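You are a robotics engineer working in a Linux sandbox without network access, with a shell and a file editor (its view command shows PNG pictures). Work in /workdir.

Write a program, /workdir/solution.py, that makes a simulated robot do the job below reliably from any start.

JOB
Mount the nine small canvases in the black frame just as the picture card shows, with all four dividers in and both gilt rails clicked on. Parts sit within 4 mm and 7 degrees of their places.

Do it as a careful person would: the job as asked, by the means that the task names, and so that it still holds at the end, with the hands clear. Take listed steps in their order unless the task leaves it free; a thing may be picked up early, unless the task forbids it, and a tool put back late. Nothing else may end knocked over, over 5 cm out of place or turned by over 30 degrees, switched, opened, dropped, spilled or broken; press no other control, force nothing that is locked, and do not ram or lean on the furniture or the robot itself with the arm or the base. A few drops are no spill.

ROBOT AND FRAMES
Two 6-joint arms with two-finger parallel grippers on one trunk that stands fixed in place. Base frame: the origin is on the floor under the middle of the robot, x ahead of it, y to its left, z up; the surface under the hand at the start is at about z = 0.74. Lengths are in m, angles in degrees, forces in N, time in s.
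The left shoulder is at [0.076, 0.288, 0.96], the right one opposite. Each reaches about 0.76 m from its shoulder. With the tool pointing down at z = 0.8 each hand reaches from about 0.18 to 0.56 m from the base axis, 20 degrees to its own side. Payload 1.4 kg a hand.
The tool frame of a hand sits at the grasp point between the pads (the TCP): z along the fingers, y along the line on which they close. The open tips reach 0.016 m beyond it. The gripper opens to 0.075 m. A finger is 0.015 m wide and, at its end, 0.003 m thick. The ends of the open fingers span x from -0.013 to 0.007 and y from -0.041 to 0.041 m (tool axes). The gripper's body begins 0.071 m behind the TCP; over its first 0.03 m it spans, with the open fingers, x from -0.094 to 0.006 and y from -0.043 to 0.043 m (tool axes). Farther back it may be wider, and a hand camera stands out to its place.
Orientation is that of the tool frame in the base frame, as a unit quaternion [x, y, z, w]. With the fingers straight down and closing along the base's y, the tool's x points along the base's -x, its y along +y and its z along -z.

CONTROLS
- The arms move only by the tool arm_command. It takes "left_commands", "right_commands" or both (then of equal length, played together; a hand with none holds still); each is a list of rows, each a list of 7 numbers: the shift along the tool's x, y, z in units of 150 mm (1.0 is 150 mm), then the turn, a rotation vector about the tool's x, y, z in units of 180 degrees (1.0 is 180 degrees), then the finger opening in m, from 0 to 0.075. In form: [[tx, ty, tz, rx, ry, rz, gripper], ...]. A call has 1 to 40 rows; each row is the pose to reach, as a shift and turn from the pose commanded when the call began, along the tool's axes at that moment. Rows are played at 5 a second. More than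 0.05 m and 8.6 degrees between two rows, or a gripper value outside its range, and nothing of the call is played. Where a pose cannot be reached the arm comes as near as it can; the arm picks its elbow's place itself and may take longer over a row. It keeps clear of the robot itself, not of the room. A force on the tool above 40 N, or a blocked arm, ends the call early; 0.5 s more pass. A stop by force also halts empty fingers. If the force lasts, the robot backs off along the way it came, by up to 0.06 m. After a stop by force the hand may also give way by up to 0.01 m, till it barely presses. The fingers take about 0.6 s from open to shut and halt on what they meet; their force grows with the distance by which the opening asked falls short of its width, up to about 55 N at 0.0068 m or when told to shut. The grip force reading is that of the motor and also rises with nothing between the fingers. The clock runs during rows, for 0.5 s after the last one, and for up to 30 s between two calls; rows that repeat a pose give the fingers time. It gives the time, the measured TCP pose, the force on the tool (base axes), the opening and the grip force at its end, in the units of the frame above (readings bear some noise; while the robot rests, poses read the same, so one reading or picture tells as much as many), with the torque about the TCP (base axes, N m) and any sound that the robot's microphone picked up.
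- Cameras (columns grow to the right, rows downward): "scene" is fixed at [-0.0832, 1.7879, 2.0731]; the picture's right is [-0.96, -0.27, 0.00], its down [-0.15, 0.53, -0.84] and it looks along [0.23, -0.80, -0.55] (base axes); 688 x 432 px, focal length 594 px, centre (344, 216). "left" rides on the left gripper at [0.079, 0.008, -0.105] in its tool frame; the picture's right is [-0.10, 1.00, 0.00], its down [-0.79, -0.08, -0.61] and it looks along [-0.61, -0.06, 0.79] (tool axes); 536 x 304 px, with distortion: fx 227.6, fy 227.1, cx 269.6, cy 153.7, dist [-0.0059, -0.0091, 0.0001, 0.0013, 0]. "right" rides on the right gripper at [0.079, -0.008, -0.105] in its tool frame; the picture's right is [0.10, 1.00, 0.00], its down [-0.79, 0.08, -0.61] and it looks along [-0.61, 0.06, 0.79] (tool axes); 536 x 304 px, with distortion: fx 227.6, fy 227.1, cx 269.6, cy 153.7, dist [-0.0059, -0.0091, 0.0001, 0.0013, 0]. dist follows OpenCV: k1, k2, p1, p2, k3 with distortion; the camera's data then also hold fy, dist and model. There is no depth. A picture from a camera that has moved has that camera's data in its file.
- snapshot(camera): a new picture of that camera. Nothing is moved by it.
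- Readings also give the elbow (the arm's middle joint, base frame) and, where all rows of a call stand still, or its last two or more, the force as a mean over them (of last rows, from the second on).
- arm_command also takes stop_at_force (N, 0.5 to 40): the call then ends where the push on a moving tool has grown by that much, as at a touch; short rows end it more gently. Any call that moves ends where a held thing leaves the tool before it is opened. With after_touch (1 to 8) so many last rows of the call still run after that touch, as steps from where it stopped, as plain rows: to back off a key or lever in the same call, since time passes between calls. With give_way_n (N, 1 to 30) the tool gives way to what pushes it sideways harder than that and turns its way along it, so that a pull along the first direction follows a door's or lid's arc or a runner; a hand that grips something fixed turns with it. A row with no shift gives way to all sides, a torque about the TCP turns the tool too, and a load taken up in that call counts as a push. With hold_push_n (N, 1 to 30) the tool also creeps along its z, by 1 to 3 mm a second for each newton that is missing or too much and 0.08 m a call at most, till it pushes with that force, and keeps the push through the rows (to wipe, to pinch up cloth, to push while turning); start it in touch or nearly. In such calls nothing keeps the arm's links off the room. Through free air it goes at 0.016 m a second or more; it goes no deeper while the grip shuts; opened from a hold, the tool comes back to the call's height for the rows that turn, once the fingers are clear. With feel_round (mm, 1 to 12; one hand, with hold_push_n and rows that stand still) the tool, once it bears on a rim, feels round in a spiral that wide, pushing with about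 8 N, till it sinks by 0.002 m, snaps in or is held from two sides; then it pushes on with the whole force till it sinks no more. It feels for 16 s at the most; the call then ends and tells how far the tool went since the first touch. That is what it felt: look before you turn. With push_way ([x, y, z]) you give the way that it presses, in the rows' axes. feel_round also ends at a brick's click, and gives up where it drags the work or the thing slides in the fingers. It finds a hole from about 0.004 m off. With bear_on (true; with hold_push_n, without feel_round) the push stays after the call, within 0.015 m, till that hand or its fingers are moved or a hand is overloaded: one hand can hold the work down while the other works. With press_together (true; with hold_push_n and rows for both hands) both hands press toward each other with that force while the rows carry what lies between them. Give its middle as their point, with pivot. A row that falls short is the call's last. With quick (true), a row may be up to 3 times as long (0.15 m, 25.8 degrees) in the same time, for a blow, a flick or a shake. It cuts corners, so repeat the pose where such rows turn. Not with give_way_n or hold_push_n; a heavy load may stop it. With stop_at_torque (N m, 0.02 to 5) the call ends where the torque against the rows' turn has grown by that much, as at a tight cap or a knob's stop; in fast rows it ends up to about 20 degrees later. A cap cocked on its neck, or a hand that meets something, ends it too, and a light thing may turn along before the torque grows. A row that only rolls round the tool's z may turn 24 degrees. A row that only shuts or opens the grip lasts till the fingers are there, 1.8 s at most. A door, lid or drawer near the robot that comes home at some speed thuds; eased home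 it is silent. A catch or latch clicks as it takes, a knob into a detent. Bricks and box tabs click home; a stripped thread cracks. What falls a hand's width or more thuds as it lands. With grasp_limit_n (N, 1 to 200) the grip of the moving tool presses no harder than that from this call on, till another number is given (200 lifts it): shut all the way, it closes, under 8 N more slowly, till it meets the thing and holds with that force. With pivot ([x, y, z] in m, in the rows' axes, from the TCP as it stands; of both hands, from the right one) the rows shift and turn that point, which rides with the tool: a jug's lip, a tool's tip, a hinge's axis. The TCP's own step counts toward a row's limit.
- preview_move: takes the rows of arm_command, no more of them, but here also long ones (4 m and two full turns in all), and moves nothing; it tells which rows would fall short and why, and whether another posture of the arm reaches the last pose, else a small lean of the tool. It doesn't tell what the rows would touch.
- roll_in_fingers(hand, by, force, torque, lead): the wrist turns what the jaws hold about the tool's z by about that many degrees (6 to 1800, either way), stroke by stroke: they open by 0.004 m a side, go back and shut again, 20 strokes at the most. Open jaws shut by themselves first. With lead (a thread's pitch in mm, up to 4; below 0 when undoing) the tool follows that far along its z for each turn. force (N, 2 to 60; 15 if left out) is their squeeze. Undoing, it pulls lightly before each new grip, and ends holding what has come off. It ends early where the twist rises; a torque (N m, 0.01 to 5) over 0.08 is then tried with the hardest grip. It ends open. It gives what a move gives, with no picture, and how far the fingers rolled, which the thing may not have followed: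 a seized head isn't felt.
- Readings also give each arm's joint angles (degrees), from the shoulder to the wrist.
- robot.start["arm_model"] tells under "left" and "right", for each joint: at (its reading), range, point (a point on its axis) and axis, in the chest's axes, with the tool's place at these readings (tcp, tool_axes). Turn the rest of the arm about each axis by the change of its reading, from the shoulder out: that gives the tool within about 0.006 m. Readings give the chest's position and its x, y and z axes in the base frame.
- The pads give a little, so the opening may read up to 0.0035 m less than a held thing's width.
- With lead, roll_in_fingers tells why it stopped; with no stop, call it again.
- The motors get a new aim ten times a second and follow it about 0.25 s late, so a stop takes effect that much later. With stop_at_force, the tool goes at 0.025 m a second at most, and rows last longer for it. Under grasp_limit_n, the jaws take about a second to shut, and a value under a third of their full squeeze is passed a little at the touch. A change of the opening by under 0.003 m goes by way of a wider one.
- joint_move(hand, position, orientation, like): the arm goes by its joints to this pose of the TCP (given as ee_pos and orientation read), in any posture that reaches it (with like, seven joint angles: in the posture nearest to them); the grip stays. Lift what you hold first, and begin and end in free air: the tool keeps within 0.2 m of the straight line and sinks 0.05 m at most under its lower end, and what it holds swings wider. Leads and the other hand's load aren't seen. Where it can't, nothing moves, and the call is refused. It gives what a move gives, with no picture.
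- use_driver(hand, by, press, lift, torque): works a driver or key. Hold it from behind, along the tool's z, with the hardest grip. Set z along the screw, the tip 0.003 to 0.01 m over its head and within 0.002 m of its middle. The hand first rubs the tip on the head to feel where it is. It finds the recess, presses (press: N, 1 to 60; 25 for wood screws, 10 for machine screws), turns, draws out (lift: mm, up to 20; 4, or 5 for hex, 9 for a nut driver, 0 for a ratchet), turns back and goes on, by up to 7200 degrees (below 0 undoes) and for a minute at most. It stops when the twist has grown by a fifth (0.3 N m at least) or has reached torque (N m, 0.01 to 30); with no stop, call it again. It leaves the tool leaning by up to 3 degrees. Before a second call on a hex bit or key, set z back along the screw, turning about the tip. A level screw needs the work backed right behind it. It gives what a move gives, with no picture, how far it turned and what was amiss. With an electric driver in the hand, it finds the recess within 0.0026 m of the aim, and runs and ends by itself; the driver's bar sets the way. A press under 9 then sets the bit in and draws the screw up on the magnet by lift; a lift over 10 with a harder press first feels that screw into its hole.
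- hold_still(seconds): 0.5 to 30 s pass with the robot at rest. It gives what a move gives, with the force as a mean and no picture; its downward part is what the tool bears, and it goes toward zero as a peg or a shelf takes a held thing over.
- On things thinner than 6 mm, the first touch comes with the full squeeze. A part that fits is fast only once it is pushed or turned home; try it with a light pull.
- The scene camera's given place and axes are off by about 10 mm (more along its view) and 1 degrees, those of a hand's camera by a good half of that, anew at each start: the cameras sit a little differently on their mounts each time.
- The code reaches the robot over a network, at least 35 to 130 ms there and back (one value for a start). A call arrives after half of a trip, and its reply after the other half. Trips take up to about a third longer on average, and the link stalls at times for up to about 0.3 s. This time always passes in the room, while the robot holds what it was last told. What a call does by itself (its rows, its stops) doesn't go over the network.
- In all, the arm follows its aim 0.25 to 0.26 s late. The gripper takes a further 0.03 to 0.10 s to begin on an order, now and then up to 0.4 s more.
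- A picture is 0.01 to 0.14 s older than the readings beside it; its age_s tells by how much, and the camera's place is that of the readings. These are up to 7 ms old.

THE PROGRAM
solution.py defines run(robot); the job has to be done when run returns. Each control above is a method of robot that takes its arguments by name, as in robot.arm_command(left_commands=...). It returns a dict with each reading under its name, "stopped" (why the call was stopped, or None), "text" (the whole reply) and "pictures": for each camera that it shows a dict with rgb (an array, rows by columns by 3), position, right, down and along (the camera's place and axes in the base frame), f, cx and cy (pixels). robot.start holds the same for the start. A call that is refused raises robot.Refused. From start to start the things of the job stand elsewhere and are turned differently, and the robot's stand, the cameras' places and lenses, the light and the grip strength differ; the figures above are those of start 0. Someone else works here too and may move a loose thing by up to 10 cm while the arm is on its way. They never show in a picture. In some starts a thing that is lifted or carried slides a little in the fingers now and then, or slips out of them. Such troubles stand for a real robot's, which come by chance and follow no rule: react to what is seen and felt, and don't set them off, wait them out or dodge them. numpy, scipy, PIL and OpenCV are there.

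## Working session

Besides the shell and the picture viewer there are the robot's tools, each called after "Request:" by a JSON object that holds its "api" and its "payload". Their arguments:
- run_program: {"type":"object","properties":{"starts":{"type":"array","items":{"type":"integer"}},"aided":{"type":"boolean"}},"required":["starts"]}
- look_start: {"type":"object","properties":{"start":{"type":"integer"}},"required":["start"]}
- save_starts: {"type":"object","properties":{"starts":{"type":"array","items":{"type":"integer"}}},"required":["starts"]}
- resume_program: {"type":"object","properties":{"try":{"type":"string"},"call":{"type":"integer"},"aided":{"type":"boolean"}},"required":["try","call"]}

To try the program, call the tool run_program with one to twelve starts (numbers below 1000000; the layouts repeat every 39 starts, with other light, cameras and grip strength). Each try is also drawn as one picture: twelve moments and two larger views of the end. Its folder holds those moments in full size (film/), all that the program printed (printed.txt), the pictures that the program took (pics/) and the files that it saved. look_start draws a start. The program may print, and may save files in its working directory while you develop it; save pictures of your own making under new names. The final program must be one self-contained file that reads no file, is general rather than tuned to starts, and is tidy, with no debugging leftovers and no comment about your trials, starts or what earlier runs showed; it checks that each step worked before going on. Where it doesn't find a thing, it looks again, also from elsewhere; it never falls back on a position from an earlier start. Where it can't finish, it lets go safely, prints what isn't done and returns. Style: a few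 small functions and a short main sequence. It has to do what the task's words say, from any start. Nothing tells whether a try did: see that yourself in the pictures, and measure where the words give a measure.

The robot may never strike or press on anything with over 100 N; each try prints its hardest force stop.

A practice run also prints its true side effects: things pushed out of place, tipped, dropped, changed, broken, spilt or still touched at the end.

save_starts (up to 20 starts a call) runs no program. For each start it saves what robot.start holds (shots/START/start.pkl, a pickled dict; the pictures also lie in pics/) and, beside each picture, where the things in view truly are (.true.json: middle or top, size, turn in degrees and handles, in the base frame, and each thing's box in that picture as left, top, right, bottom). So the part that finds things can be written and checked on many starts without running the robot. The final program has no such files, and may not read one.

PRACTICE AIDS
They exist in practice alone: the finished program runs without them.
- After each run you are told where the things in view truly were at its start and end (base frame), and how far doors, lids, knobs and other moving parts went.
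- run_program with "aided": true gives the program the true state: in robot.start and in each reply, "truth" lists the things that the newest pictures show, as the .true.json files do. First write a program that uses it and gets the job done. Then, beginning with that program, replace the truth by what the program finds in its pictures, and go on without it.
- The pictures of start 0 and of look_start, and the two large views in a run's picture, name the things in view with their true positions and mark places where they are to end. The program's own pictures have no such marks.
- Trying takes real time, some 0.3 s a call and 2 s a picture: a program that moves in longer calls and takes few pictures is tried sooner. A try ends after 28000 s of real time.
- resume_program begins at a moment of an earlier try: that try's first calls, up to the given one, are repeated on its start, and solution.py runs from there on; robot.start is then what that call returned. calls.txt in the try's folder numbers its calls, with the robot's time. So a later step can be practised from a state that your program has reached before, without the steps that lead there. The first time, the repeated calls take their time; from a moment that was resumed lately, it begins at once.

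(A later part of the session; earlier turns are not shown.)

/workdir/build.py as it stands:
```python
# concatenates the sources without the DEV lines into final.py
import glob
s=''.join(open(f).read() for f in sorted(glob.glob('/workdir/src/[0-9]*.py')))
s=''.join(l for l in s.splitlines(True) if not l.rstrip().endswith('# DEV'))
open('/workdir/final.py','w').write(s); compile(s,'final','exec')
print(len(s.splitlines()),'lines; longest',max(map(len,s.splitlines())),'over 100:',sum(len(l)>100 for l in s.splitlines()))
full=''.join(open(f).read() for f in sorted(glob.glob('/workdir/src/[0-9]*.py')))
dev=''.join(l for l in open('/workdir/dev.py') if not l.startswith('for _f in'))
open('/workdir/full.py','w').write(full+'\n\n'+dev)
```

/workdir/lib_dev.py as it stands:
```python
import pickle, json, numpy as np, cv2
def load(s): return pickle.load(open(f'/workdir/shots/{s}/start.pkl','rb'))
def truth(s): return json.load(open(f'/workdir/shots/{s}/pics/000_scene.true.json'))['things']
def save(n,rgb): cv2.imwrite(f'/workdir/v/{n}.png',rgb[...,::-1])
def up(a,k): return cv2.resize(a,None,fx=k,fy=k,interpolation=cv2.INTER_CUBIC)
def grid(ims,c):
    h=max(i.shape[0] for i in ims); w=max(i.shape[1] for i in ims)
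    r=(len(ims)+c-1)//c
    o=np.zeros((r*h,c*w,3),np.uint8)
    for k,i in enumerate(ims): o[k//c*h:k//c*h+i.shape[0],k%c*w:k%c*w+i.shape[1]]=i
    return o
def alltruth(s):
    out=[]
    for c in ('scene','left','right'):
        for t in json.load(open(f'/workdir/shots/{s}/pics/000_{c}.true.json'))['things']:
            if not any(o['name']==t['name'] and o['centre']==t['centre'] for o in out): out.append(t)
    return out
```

```bash
cd /workdir && sed -n 281,530p src/60_job.py; cat dev.py; cat t34.py
```

```text
    for view, frame in views:
        seat = frame @ place
        seen, quality = view.fit(shape, seat, (0.004, 0.003, 0.0001, 0.05, 0.05, 3), [(bench.body, frame)], (8, 5, 3, 2))
        points = apply(inverse(seat) @ seen, ends)
        rays = apply(inverse(seat), view.camera[:3, 3]) - points
        motifs.append(motif_turns(view, shape, seen) if shape in CANVASES else np.eye(4)[0])
        offsets, slopes, qualities = offsets + [points - ends], slopes + [rays / rays[:, 2:]], qualities + [quality]
    apart, parallax = (slopes[0] - slopes[1])[:, 0], (offsets[1] - offsets[0])[:, 0]
    heights = parallax * apart / (apart ** 2 + 0.05)
    off = np.mean(offsets, 0) + np.mean(slopes, 0) * heights[:, None]
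    say('   sits', shape.name, np.ravel(qualities), np.max(motifs, 0), 'apart %.2f' % apart.mean(), 'off', np.ravel(off * 1000).round(1), truth_in_frame(view, shape, place), 'n', view.n)  # DEV
    motifs = np.max(motifs, 0)
    return (min(qualities) > 0.3 and np.mean(qualities) > 0.53 and motifs[0] > max(0.15, *motifs[1:]) and heights.max() < 0.003
            and np.abs(off[:, 0]).max() < 0.0033 and abs(off[:, 1].mean()) < 0.0038)


def confirm(bench, part, place, clicked=False):
    """Looks whether a part sits in its place, and notes it as mounted or as lying askew."""
    TAG[0] = 'check ' + part.shape.name  # DEV
    bench.set_place(part, place)
    try:
        views = side_views(bench, place, outline(part.shape, 0.015))
    finally:
        bench.set_place(part, None)
    if sits(bench, part.shape, place, views) or clicked:
        bench.set_place(part, place)
    else:
        part.pose = bench.frame @ shift(0, 0, 0.002) @ place
        part.askew, part.failures = True, part.failures + 1


def hook_pose(bench, arm, part):
    """The shut fingers lying over a canvas's far edge, as steeply as the arm's reach allows."""
    out = unit((part.pose[:3, 3] - arm.base) * [1, 1, 0])
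    beyond = part.shape.half[0] / np.abs(out @ part.pose[:3, :2]).max() + 0.009
    tip = part.pose[:3, 3] + beyond * out + (0, 0, part.shape.height - 0.003)
    bearing = np.degrees(np.arctan2(out[1], out[0]))
    choices = np.array(list(itertools.product(range(-20, 21, 10), range(30, 70, 3), (95, -95),
                                              (0, 0.003, 0.006, 0.02, 0.05))))
    hands = np.array([tip_at(tip - short * out, hand_at(0, 0, 0, bearing + yaw, lean) @ turn(0, 0, roll))
                      for yaw, lean, roll, short in choices])
    obstacles = bench.obstacles(part) + [(flat(0, 0, BENCH, 0), 9, 0.01)]
    cost = (np.maximum(9 - arm.reaches(hands), 0) + np.abs(choices) @ (0.1, 0.05, 0, 1500)
            + 100 * (intrusion(hands, hand_points(0)[-12:], obstacles) > 0)
            + 500 * np.maximum(0.01 - arm.rooms(hands)[1], 0))
    say('   fetch', mm(part.pose), cost.min(), choices[cost.argmin()], arm.reaches(hands[cost.argmin()]), arm.rooms(hands[cost.argmin()]))  # DEV
    return hands[cost.argmin()], shift(*-0.05 * out)


def fetch(bench, part):
    """Draws a canvas that is too far to grasp a little nearer."""
    TAG[0] = 'fetch ' + part.shape.name  # DEV
    arm = bench.use(min(bench.arms, key=lambda arm: np.linalg.norm(part.pose[:3, 3] - arm.base)))
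    arm.opening, planned = 0, part.pose
    arm.travel(arm.within(LIFT @ hook_pose(bench, arm, part)[0], 4))
    if not see_loose(bench, arm.look(), part) or distance(part.pose, planned) > 0.025:
        return
    hand, pull = hook_pose(bench, arm, part)
    if distance(hand @ shift(0, 0, TIP), part.pose) < 0.02:
        raise Lost(f'the {part.shape.name} lies out of reach')
    arm.settle(shift(0, 0, 0.012) @ hand, 0.003)
    press = shift(*1.5 * arm.pressed(pull @ hand))
    arm.play(arm.path(arm.goal, press @ hand, 0.006) + arm.path(press @ hand, press @ pull @ hand, 0.005))
    arm.move(LIFT @ pull @ hand)
    part.pose = pull @ part.pose


def open_places(bench, part):
    """The places in the frame that are open for a part."""
    taken = [other.place for other in bench.parts if other.place is not None and other.shape is part.shape]
    return [place @ turn(0, 0, yaw) for place in bench.places[part.shape] for yaw in ((0, 180) if part.shape in BARS else (0,))
            if all(distance(place, other) > 0.01 for other in taken)]


def plan(bench, part, targets, spots):
    frame = [(bench.frame, FRAME.half, FRAME.height)] if part.pose[2, 3] < BENCH + 0.004 else []
    return plan_hop(bench.arms, part.shape, part.pose, targets, spots, bench.obstacles(part) + frame, part.failures)


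def advance(bench, part, clear_of=()):
    """Moves a part once: into its place, or to where it lies flat, can be taken better or is clear
    of the frame's way."""
    checkpoint(bench, part)  # DEV
    bench.current, part.moves = part, part.moves + 1
    if part.moves > 24:
        raise Lost(f'a {part.shape.name} does not go into its place')
    spots, places, aside = bench.free_spots(part, clear_of), open_places(bench, part), part.askew or len(clear_of)
    cost, arm, grip, target, final = plan(bench, part, *(spots, []) if aside else ([bench.frame @ T for T in places], spots))
    say('%.0f' % max(a.reply['time_s'] for a in bench.arms), 'PLAN', part.shape.name, '%.1f' % cost, arm.name, 'side %.0f lean %.0f' % (yaw_of(grip), 180 - tilt_of(grip)), mm(part.pose)[[0, 1, 2, 5]].round(), mm(target)[[0, 1, 2, 5]].round(), final and not aside, 'askew' * bool(part.askew))  # DEV
    place, clicks = min(places, key=lambda T: np.abs(bench.frame @ T - target).sum()), bench.clicks
    if cost > 16 and part.shape in CANVASES and part.pose[0, 3] > 0.46 and not aside:
        fetch(bench, part)
    elif cost == np.inf:
        raise Lost(f'no way is found to move a {part.shape.name}')
    elif not pick(bench, arm, part, grip):
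        return
    elif aside or not final:
        set_down(bench, target)
    elif not insert(bench, place):
        part.failures += 1
        set_down(bench, best_spot(bench))
    else:
        release(bench)
        if part.shape is RAIL:
            press_home(bench, place, clicks + 1)
        confirm(bench, part, place, bench.clicks > clicks)


def let_go(bench):
    """After trouble: sets down what is still held and lifts the empty hand. A part that was in
    the fingers has to be looked for."""
    hold = bench.hold
    if hold and hold.gripped:
        with contextlib.suppress(Trouble):
            hold.arm.move(hold.arm.within(LIFT @ hold.arm.goal))
            set_down(bench, best_spot(bench))
    if bench.hold:
        bench.forget(hold.part, hold.pose)
        with contextlib.suppress(Trouble):
            release(bench)
    for arm in bench.busy:
        with contextlib.suppress(Trouble):
            arm.move(arm.within(shift(0, 0, max(BENCH + 0.1 - arm.hand[2, 3], 0)) @ arm.hand))


def way_for_frame(bench):
    """The way that the frame is best slid along, or None, and the parts that lie in that way."""
    frame, ideal = bench.frame, max(0.38, bench.edge + 0.11)

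    def awkward(T):
        return ((T[0, 3] - ideal) / (0.025 if T[0, 3] < ideal else 0.04)) ** 2 + abs(T[1, 3] + 0.01) / 0.1

    options = [(awkward(frame) - 1, None, [])]
    for x, y in itertools.product(ideal + np.array([-0.02, -0.01, 0, 0.02, 0.05]), np.arange(-0.06, 0.061, 0.02)):
        way = np.array([shift(share * (x - frame[0, 3]), share * y, 0) @ frame for share in np.linspace(0.3, 1, 5)])
        blocking = [part for part in bench.loose() if part.pose[2, 3] < BENCH + 0.007
                    and intrusion(way, outline(FRAME), [(part.pose, part.shape.half, part.shape.height)]).max() > -0.008]
        if intrusion(way, outline(FRAME), bench.fixed).max() < -0.008:
            options.append((awkward(way[-1]) + 0.7 * len(blocking), way, blocking))
    return min(options, key=lambda option: option[0])[1:]


def slide_frame(bench, target):
    """Grips the frame's rim and slides the frame to a target."""
    TAG[0] = 'draw frame'  # DEV
    cost, arm, grip, _, _ = plan_hop(bench.arms, FRAME, bench.frame, [target], [], bench.obstacles(), bench.slides - 1)
    say('   slide %.1f' % cost, arm.name, mm(grip))  # DEV
    if cost == np.inf:
        return
    bench.use(arm).opening, planned = width(FRAME) + 0.014, bench.frame
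    arm.travel(LIFT @ planned @ grip)
    if bench.see_frame(arm.look()) and distance(bench.frame, planned) < 0.02:
        arm.settle(levelled(bench.frame, bench.frame[2, 3]) @ grip, 0.002)
        arm.fingers(0)
        in_hand = inverse(arm.hand) @ bench.frame
        try:
            arm.play([shift(*share * (target - planned)[:3, 3]) @ arm.goal for share in [*np.linspace(0, 1, 25), 1, 1]])
        finally:
            arm.fingers(width(FRAME) + 0.014)
            bench.frame = levelled(arm.hand @ in_hand, BENCH)
            arm.move(LIFT @ arm.goal)
    if not bench.see_frame(arm.look()):
        bench.find_frame_again(arm)


def next_part(bench):
    """What lies askew first; then grey dividers, white ones, the canvases from near to far, rails."""
    def rank(part):
        return (not part.askew, {SHORT: 0, LONG: 1, RAIL: 3}.get(part.shape, 2), part is not bench.current,
                np.linalg.norm(part.pose[:3, 3] - bench.right.base))
    return min(bench.loose(), key=rank)


def next_step(bench):
    """While the frame holds no canvas it is kept where both arms work well; then a part is moved."""
    part, (way, blocking) = next_part(bench), (None, [])
    if bench.slides < 8 and not part.askew and all(other.place is None for other in bench.parts if other.shape in CANVASES):
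        way, blocking = way_for_frame(bench)
    if way is None:
        advance(bench, part)
    elif blocking:
        say('CLEAR', mm(bench.frame), mm(way[-1]), [part.shape.name for part in blocking])  # DEV
        advance(bench, min(blocking, key=lambda part: part.pose[1, 3]), way)
    else:
        say('DRAW', mm(bench.frame), mm(way[-1]))  # DEV
        bench.current, bench.slides = None, bench.slides + 1
        slide_frame(bench, way[-1])


def inspect(bench):
    """Presses home a rail that has come off its pins, and looks once more at the canvases and
    rails; those that do not sit count as loose again."""
    for place in bench.places[RAIL]:
        press_home(bench, place, 2)
    TAG[0] = 'inspect'  # DEV
    views = side_views(bench, pose(), outline(FRAME)[::7])
    for part in bench.parts:
        if part.shape not in DIVIDERS:
            place = part.place
            bench.set_place(part, None)
            if sits(bench, part.shape, place, views):
                bench.set_place(part, place)
            else:
                confirm(bench, part, place, part.shape is RAIL and bench.clicks == 2)


def prepare(bench):
    for arm in bench.arms:
        bench.calibrate(arm)
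    bench.read_card()
    bench.survey()


def assemble(bench):
    for _ in range(200):
        try:
            bench.locate()
            if not bench.loose():
                inspect(bench)
            if not bench.loose():
                return
            next_step(bench)
        except Trouble as trouble:
            print('Trouble:', trouble)
            say('  TROUBLE', trouble)  # DEV
            if bench.current:
                bench.current.failures += 1
            let_go(bench)


def run(robot):
    bench = Bench(robot)
    try:
        prepare(bench)
        assemble(bench)
    except (Trouble, Lost, robot.Refused) as reason:
        print('Stopped:', reason)
        let_go(bench)
    with contextlib.suppress(Trouble):
        bench.use(None)
    missing = [part.shape.name for part in bench.parts if part.place is None]
    if missing or bench.clicks < 2:
        print(f"Not mounted: {', '.join(missing) or 'none'}. Rails clicked on: {bench.clicks} of 2.")
    else:
        print('All parts are mounted, and both rails are clicked on.')
# dev harness: loads the sources, adds logging
import glob,pickle,time,os,sys,json
for _f in sorted(glob.glob('/workdir/src/[0-9]*.py')): exec(compile(open(_f).read(),_f,'exec'))
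np.set_printoptions(suppress=True,linewidth=200,precision=2)
def mm(T): v=to_vector(T); return np.r_[v[:3]*1000,v[3:]].round(2)
def say(*a):
    with open('log.txt','a') as f: print(*a,file=f)
def draw(view,items,K=2,gam=0.6):
    im=cv2.resize((255*np.clip(view.rgb/255.,0,1)**gam).astype(np.uint8),None,fx=K,fy=K,interpolation=cv2.INTER_CUBIC)
    for i,(s,T) in enumerate(items):
        P,n,c=view.edges(s,T,items[:i]+items[i+1:])
        if len(P)==0: continue
        uv=view.pixels(apply(T,P)); off,st=find_edges(view.sharp,uv,n,c,2)
        for u,o,w in zip(uv,off,st):
            cv2.circle(im,tuple(np.round(((u+.5)*K-.5)*8).astype(int)),6,(0,255,0) if abs(o)<1 and w>10 else (255,0,0),-1,cv2.LINE_AA,3)
    return im
def wr(n,im): cv2.imwrite(n,im[...,::-1])
def things(arm):
    return arm.robot.snapshot(camera=arm.name)['truth']
def tpose(t): return flat(t['centre'][0],t['centre'][1],t['foot_top_z'][0],t['yaw'])
_VIEWS=[]; TAG=['']
def _look(self):
    r=self.robot.snapshot(camera=self.name); p=r['pictures'][self.name]; self.listen(r)
    if r.get('heard'): say('   HEARD in snapshot',r['heard'])
    with open('views.pkl','ab') as f: pickle.dump(dict(n=len(_VIEWS),arm=self.name,p={k:v for k,v in p.items() if k!='rgb'},base=self.base,reading=self.reading,offsets=self.offsets,mount=self.mount,gap=self.gap,truth=r.get('truth'),tag=TAG[0],time=self.reply['time_s']),f)
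    _VIEWS.append(1); v=View(p,self.hand,self.mount,self.gap); v.n=len(_VIEWS)-1; v.truth=r.get('truth'); return v
Arm.look=_look
def views(d,final=False):
    out=[]; fs=[f for f in sorted(glob.glob(d+'/pics/*.png'),key=lambda f:int(f.split('/')[-1].split('_')[0])) if '/000_' not in f]
    with open(d+'/views.pkl','rb') as f:
        while True:
            try: out.append(pickle.load(f))
            except EOFError: break
    last={m['arm']:m for m in out}
    for m,f in zip(out,fs):
        m['file']=f
        if final: m.update({k:v for k,v in last[m['arm']].items() if k in('offsets','mount','base')})
    return out
def mkview(m):
    base=np.array([.06,.3 if m['arm']=='left' else -.3,.96])
    v=View(dict(m['p'],rgb=cv2.imread(m['file'])[...,::-1].copy()),forward(m.get('base',base),joints(base,m['reading'])+m['offsets']),m['mount'],m['gap']); v.n=m['n']; v.truth=m['truth']; return v
def grid(ims,c):
    h=max(i.shape[0] for i in ims); w=max(i.shape[1] for i in ims); o=np.zeros(((len(ims)+c-1)//c*h,c*w,3),np.uint8)
    for k,i in enumerate(ims): o[k//c*h:k//c*h+i.shape[0],k%c*w:k%c*w+i.shape[1]]=i
    return o
def truth_in_frame(view,shape,place):
    if not getattr(view,'truth',None): return ''
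    try:
        F=tpose([t for t in view.truth if 'frame' in t['name']][0]); S=F@place
        nm={SHORT:'short divider',LONG:'long divider'}.get(shape,shape.name)
        t=min((t for t in view.truth if t['name']==nm),key=lambda t:np.linalg.norm(t['centre']-S[:3,3]))
        d=apply(inverse(S),np.array(t['centre']))*1000
        return 'TRUE(%.0f %.0f z %.0f..%.0f yaw %.0f)'%(d[0],d[1],(t['foot_top_z'][0]-BENCH-place[2,3])*1000,(t['foot_top_z'][1]-BENCH-place[2,3]-shape.height)*1000,(t['yaw']-yaw_of(S)+90)%180-90)
    except Exception as e: return 'TRUE?'
def report(bench,part,vs):
    nm={SHORT:'short divider',LONG:'long divider'}.get(part.shape,part.shape.name)
    ts=[t for v in vs for t in (v.truth or []) if t['name']==nm]
    if not ts: return say('  seen',nm,mm(part.pose)[[0,1,2,5]])
    t=min(ts,key=lambda t:np.linalg.norm(t['centre']-part.pose[:3,3])); e=mm(inverse(tpose(t))@part.pose)[[0,1,2,5]]
    say('  seen',nm,mm(part.pose)[[0,1,2,5]].round(0),'err',e.round(0))
def truth_of(view,shape,T):
    if not getattr(view,'truth',None): return ''
    nm={SHORT:'short divider',LONG:'long divider'}.get(shape,shape.name)
    ts=[t for t in view.truth if t['name']==nm]
    if not ts: return 'T?'
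    t=min(ts,key=lambda t:np.linalg.norm(t['centre']-T[:3,3]))
    d=apply(inverse(T),np.array(t['centre']))*1000-[0,0,shape.height*500]
    return 'T(%.0f %.0f %.0f tilt %.0f/%.0f)'%(*d,t['tilt'],tilt_of(T))
_note=Arm.note
def _n(self,reply):
    _note(self,reply)
    t=[l for l in reply.get('text','').split('\n') if l.strip() and not re.match(r'(left|right)_[a-z_ ]+: [-\[0-9]|time_s|chest|stops so far|(left|right) joints allow',l)]
    if VERBOSE[0] and hasattr(self,'aim'): say('      call',getattr(self.robot,'n',0),self.name,'%.1f'%reply['time_s'],mm(self.reading)[:3],'trunk %.3f'%room_to_trunk(self.hand),'lim %.0f'%self.reaches(self.hand), reply[self.name+'_joint angles'])
    if t and reply is not self.robot.start: say('   TEXT',self.name,' | '.join(t)[:400])
Arm.note=_n
_travel=Arm.travel
def _t(self,T):
    if self.reply['time_s']>CAP[0]: CAP[0]=1e9; raise Lost('dev time cap')
    _travel(self,T)
Arm.travel=_t
CAP=[3000]; VERBOSE=[0]; RESUME=[None]
class Counted:
    def __init__(s,r,n=0): s.r=r; s.n=n; s.start=r.start; s.Refused=r.Refused
    def __getattr__(s,k):
        def f(**a): s.n+=1; return getattr(s.r,k)(**a)
        return f
SHAPES={s.name:s for s in (FRAME,*BARS,*CANVASES)}
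def checkpoint(bench,part=None):
    class P(pickle.Pickler):
        def persistent_id(s,o):
            if isinstance(o,Shape): return ('shape',o.name)
            if isinstance(o,Arm): return ('arm',bench.arms.index(o))
            if isinstance(o,Part): return ('part',bench.parts.index(o))
            if isinstance(o,Counted): return ('robot',0)
    n=bench.left.robot.n
    with open('state_%d.pkl'%n,'wb') as f: P(f).dump((bench.__dict__,[dict(a.__dict__,reply={k:v for k,v in a.reply.items() if k!='pictures'}) for a in bench.arms],[p.__dict__ for p in bench.parts]))
    say('CHECKPOINT',n,part and part.shape.name)
def restore(robot,path):
    b=Bench.__new__(Bench); arms=[Arm.__new__(Arm) for _ in range(2)]; parts=[Part(RAIL) for _ in range(15)]
    class U(pickle.Unpickler):
        def persistent_load(s,p): return {'shape':SHAPES,'arm':arms,'part':parts,'robot':[robot]}[p[0]][p[1]]
    d,A,Ps=U(open(path,'rb')).load(); b.__dict__.update(d)
    for o,x in zip(arms+parts,A+Ps): o.__dict__.update(x)
    b.set_place(parts[0],parts[0].place); return b
_run=run
def run(robot):
    import traceback
    global Bench,prepare
    robot=Counted(robot)
    try:
        if RESUME[0]:
            robot.n=int(RESUME[0].split('_')[-1][:-4]); b=restore(robot,'/workdir/runs/'+RESUME[0]); Bench=lambda r:b; prepare=lambda b:0
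        _run(robot)
    except Exception: say(traceback.format_exc()); print('FAILED',traceback.format_exc()[-300:])
    say('END cpu %.0f calls %d'%(time.process_time(),robot.n))
# offline planner sim with the real Bench
exec(open('dev.py').read())
from lib_dev import alltruth,load
import sys
def say(*a): pass
class R:
    def __init__(s,k): s.start=load(k)
def sim(k):
    b=Bench(R(k)); tr=alltruth(k); F=tpose([t for t in tr if 'frame' in t['name']][0]); b.frame=F; b.edge=.295 if k in(3,30) else .185
    card=flat(F[0,3]+.235,F[1,3]+.07,BENCH,-90); b.left.card=b.right.card=card
    b.fixed=[(card @ shift(0.056, 0.018, 0), np.array([0.21, 0.098]), 0.265)]
    b.places.update({shape: [flat(*cell, 0.006, 0)] for shape, cell in zip(CANVASES, CELLS)})
    for t in tr:
        sh={'short divider':SHORT,'long divider':LONG,'gilt rail':RAIL}.get(t['name']) or next((c for c in CANVASES if c.name==t['name']),None)
        p=next((p for p in b.parts if p.shape is sh and p.pose is None),None)
        if p: p.pose=tpose(t)
    ys = np.concatenate([apply(part.pose, outline(part.shape))[:, 1] for part in b.loose()]); b.span = max(ys.min(), -0.5), min(ys.max() + 0.02, 0.5)
    b.fixed += [(levelled(part.pose, BENCH), np.array([0.024, 0.075]), 0.012) for part in b.loose() if part.shape in (SHORT, LONG)]
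    out='%d F %.2f %.2f %.0f '%(k,F[0,3],F[1,3],yaw_of(F)); worst=0; hops=0
    for _ in range(12):
        way,bl=way_for_frame(b)
        if way is None: break
        if bl:
            p=min(bl,key=lambda p:p.pose[1,3]); c,arm,G,spot,_=plan(b,p,b.free_spots(p,way),[]); p.pose=spot; out+='clr%.0f '%c
        else:
            c=plan_hop(b.arms, FRAME, b.frame, [way[-1]], [], b.obstacles(),0)[0]; b.frame=way[-1]; out+='>%.2f,%.2f c%.0f '%(*b.frame[:2,3],c)
    while b.loose():
        p=next_part(b); w=''
        for j in range(6):
            places=open_places(b,p); c,arm,G,T,done=plan(b,p,[b.frame@P for P in places],b.free_spots(p))
            d=(b.right.base-p.pose[:3,3])*[1,1,0]
            if c>16 and p.shape in CANVASES and p.pose[0,3]>.46: p.pose=shift(*unit(d)*np.clip(np.linalg.norm(d)-.53,.06,.1))@p.pose; w+='f'; continue
            if not np.isfinite(c): w+='!!'+str(mm(p.pose)[:2]); break
            w+=arm.name[0].upper()+'%d'%round(180-tilt_of(G))+('*' if c>14 else ''); p.pose=T; hops+=1
            if done: worst=max(worst,effort(arm,T@G)); break
        b.set_place(p,min(places,key=lambda P:np.abs(b.frame@P-T).sum())); out+=w+' '
    print(out,hops,'%.1f'%worst,flush=True)
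for k in map(int,sys.argv[1:]): sim(k)
```

```bash
cd /workdir && python3 build.py && (timeout 500 python3 t34.py $(seq 0 19) > o1.txt 2>&1 &) ; cd /workdir && timeout 500 python3 t34.py $(seq 20 38) > o2.txt 2>&1; sleep 10; cat o1.txt o2.txt
```

```text
1825 lines; longest 141 over 100: 141
0 F 0.46 -0.03 -89 >0.38,-0.03 c0 L0 L0 L0 L0 R10 R0 R0R0 R0 R0 R10L10 R20 R40L0 L0 L16  17 0.7
1 F 0.44 -0.12 -90 clr1 >0.38,-0.12 c0 L8 L16 L8 L16 R13R0 R0 R13 R0 R0 R0 R20 fR40R0 R30 L0 L0R8  18 1.6
2 F 0.47 0.02 -92 >0.38,-0.00 c0 L0 L0 L0 L0 R0R10 R0 R0 R10 R0R10 R20 R10 R30R0 R40L0 L0 L8  19 0.7
3 F 0.54 -0.14 -90 >0.40,-0.14 c0 L8 L0L0R8 L8 L0R0 R10 R0 R0 R10 R10 R30R0 fR30R0 fR30 fR40R0 L0 L0R8  22 1.6
4 F 0.43 0.02 -94 >0.40,0.02 c0 L0 L0 L0 L0 R0 R13R10 R13L0 R13R10 R10 R0 R20 R40L0 L0 L8  18 0.8
5 F 0.37 -0.05 -91 L0 L0 L0 L0 R0 R13 R0 R0 R13 R0R10 R10 fR30R0 R40R0 L0 L0R16  19 0.4
6 F 0.48 -0.05 171 clr0 clr3 >0.38,-0.01 c0 L0 L0 L0 L0 R10 R0 R0 R0 R0R0 R13 R20 R20R20 L20 L16 L24  17 2.9
7 F 0.34 -0.04 178 >0.36,-0.04 c0 L0 L0 L0 L0 R13R0 R13R0 R0 R10 R0 R0 R0 R0 R20R0 L0 L0R8  19 4.2
8 F 0.39 0.07 -86 L0 L0 L0 L0 R0 R10 R0L10 R10 R10 R0L10 R10 R20L10 ffR10 L0 L8  18 0.5
9 F 0.52 -0.04 -100 clr0 clr0 >0.38,-0.02 c0 L0 L0 L0 L0 R0 R10 R0 R10 R0 R10 R10R0 L0 fR20L0 L0 L8  17 1.7
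10 F 0.42 0.07 -93 L0 L0 L0 L0 R20 R13L0 R0L10 L13L0 R20 R0 R0R10 R10 fR26L0 L0 L8  20 0.7
11 F 0.44 0.01 -90 clr1 >0.38,0.02 c0 L0 L0 L0 L0 R13R0 R0 R10 R0 R10 R20 R10 L13L20 R30L0 L0 L8  18 0.9
12 F 0.45 -0.09 -95 >0.37,-0.03 c0 L0 L0 L0 L0 R0 R0R0 R0 R0 R20 R30L10 R30 ffR26R0 fR30L0 L0 L8  19 1.7
13 F 0.45 0.03 91 >0.38,0.01 c0 L0 L0 L0 L0 R13R10 R0 R0R0 R20 R0 R10 R10R0 R30L0 R30R0 L0 L8  20 0.7
14 F 0.47 -0.09 -88 >0.38,-0.09 c0 L8 L8 L8 L8 R0 R0 R0R0 R0 R10 fR40R0 fR20R0 fR30 fR30R0 L0 L8R8  20 1.6
15 F 0.46 -0.13 -85 clr0 >0.38,-0.13 c0 R8 R24R0 R0 L16 R0 R0 R0 R0 R0 R0 R20R0 R40R0 fR30R0 L0 L32R0  20 0.4
16 F 0.51 0.02 -93 clr0 >0.38,-0.02 c0 L0 L0 L0 L0 R0 R0 R0 R0 R10 L0 R20 R30R10 R40L0 L0 L16  17 0.7
17 F 0.44 -0.09 -90 >0.38,-0.08 c0 L0 L8 L0 L8 R0 R0 R0 R0 R0 R0R0 R20 R40*R0 R40R10 L0 L32R0  19 0.7
18 F 0.34 -0.04 -90 >0.36,-0.04 c0 L8 L0 L8 L8 R0 R0R0 R0 R0 R10 R0R10 fR30R0 R20L0 fL40R0 L0 L0R16  21 1.1
19 F 0.46 0.07 -90 clr0 >0.38,0.03 c0 L0 L0 L0 L0 R0R10 R0 R10 R0R10 R10 R0 R0 R10L10 R40L0 L0 L8  19 0.7
20 F 0.48 -0.03 -92 >0.38,-0.03 c0 L0 L0 L0 L0 R10 R0 R0 R0 R0 R0 R10 R30R10 fR30 L0 L16  16 1.6
21 F 0.49 -0.03 -89 clr0 >0.38,-0.03 c0 L0 L0 L0 L0 R0 R0 R0 R10 R0R10 R10 R20 L0 R30 L0 L16  16 1.6
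22 F 0.41 -0.14 -91 R8 L0L8R0 R0 R24 R13 R13 R13 R0 R10 R0 R0 fR30R0 R20 L8 L0R16  19 1.0
23 F 0.39 -0.09 -90 L0 L8 L0 L8 R13 R13 R0 R0 R0R0 R0 R30R0 R0 ffR10 L0 L0L0R0  19 0.9
24 F 0.45 0.01 -80 >0.38,-0.01 c0 L0 L0 L0 L0 R10L0 R0R0 R0 R10 R0R0 R10 R10R10 R30 fR26R0 L0 L16  20 1.6
25 F 0.44 -0.05 -91 >0.40,-0.03 c0 L0 L0 L0 L0 R13R10 R0R20 R0 R10 R0 R10R0 R10 R20R0 ffR30 L8 L24  19 1.6
26 F 0.46 0.02 -91 clr1 >0.38,0.00 c0 L0 L0 L0 L0 R0 R0R10 R0 R20 R0 R10 R20L0 R10 L13L20 L0 L8  18 0.7
27 F 0.52 -0.03 -87 clr0 clr0 >0.38,-0.03 c0 L0 L0 L0 L0 R0 R0 R0 R0 R10 R0 R10 R10R0 R40R10 L0 L16  17 0.9
28 F 0.57 0.02 -93 clr0 >0.38,-0.00 c1 L0 L0 L0 L0 R0 R10 R0 R0R10 R0R0 R10 R20 R30L10 fR30 L0 L8  18 1.6
29 F 0.50 -0.15 88 clr0 >0.38,-0.13 c0 L8 L0R8 L8 L16 R0 R0 R0 R0R0 R0 R10R0 R10 R20 R40R0 L0 L0R8  20 0.7
30 F 0.58 -0.09 2 clr0 >0.40,-0.09 c0 L8 L8 L8 L16 R0R10 R0 R0 R0 R10R10 R10 R30 R40L0 R40R0 L8 L16R8  20 1.6
31 F 0.48 0.03 -89 >0.38,0.01 c0 L0 L0 L0 L0 R0 R0R0 R0 R0 R0R0 R10R0 R30L0 R20L0 R30 L0 L8  20 1.6
32 F 0.44 0.02 -88 >0.38,0.02 c0 L0 L0 L0 L0 R0 R0 R10 L20 R0R0 R10 R10 R10 R30L0 L0 L8  17 0.7
33 F 0.46 0.02 -92 >0.38,0.00 c0 L0 L0 L0 L0 R13R10 R0 R0 R10 R10 R0R0 R20 R30L0 R40R0 L0 L8  19 0.7
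34 F 0.43 -0.09 -92 >0.38,-0.07 c0 L0 L8 L0 L8 R0 R0 R0 R0 R0 R0 R10R0 R30 R40R10 L0 L0R8  18 1.6
35 F 0.54 -0.04 -90 clr0 >0.38,-0.01 c0 L0 L0 L0 L0 R0 R0 R10 R0 R10 R10 R20 R40L10 fR30L0 L0 L16  17 0.7
36 F 0.50 -0.13 -85 clr0 >0.38,-0.13 c0 L8 L0R16 L8 L16 R0 R0 R0 R0 R0 R10 R30R0 fR20 fR30R0 L0 L0R8  19 0.7
37 F 0.39 -0.09 -90 L0 L8 L0 L8 R13R0 R13R0 R13 R0 R0 R0R0 R10 R10 fR30 L0 L0L0R0  20 1.6
38 F 0.54 -0.09 -90 clr0 >0.38,-0.08 c0 L0 L8 L0 L8 R0 R0 R0 R10 R0 R20R0 R40R0 R40R10 fR20R0 L0 L0R16  20 0.4
```

```bash
cd /workdir && cp full.py solution.py && rm -rf src_037 && cp -r src src_037 && ls runs | tail -3
```

```text
036_start28
036_start8
036_start9
```

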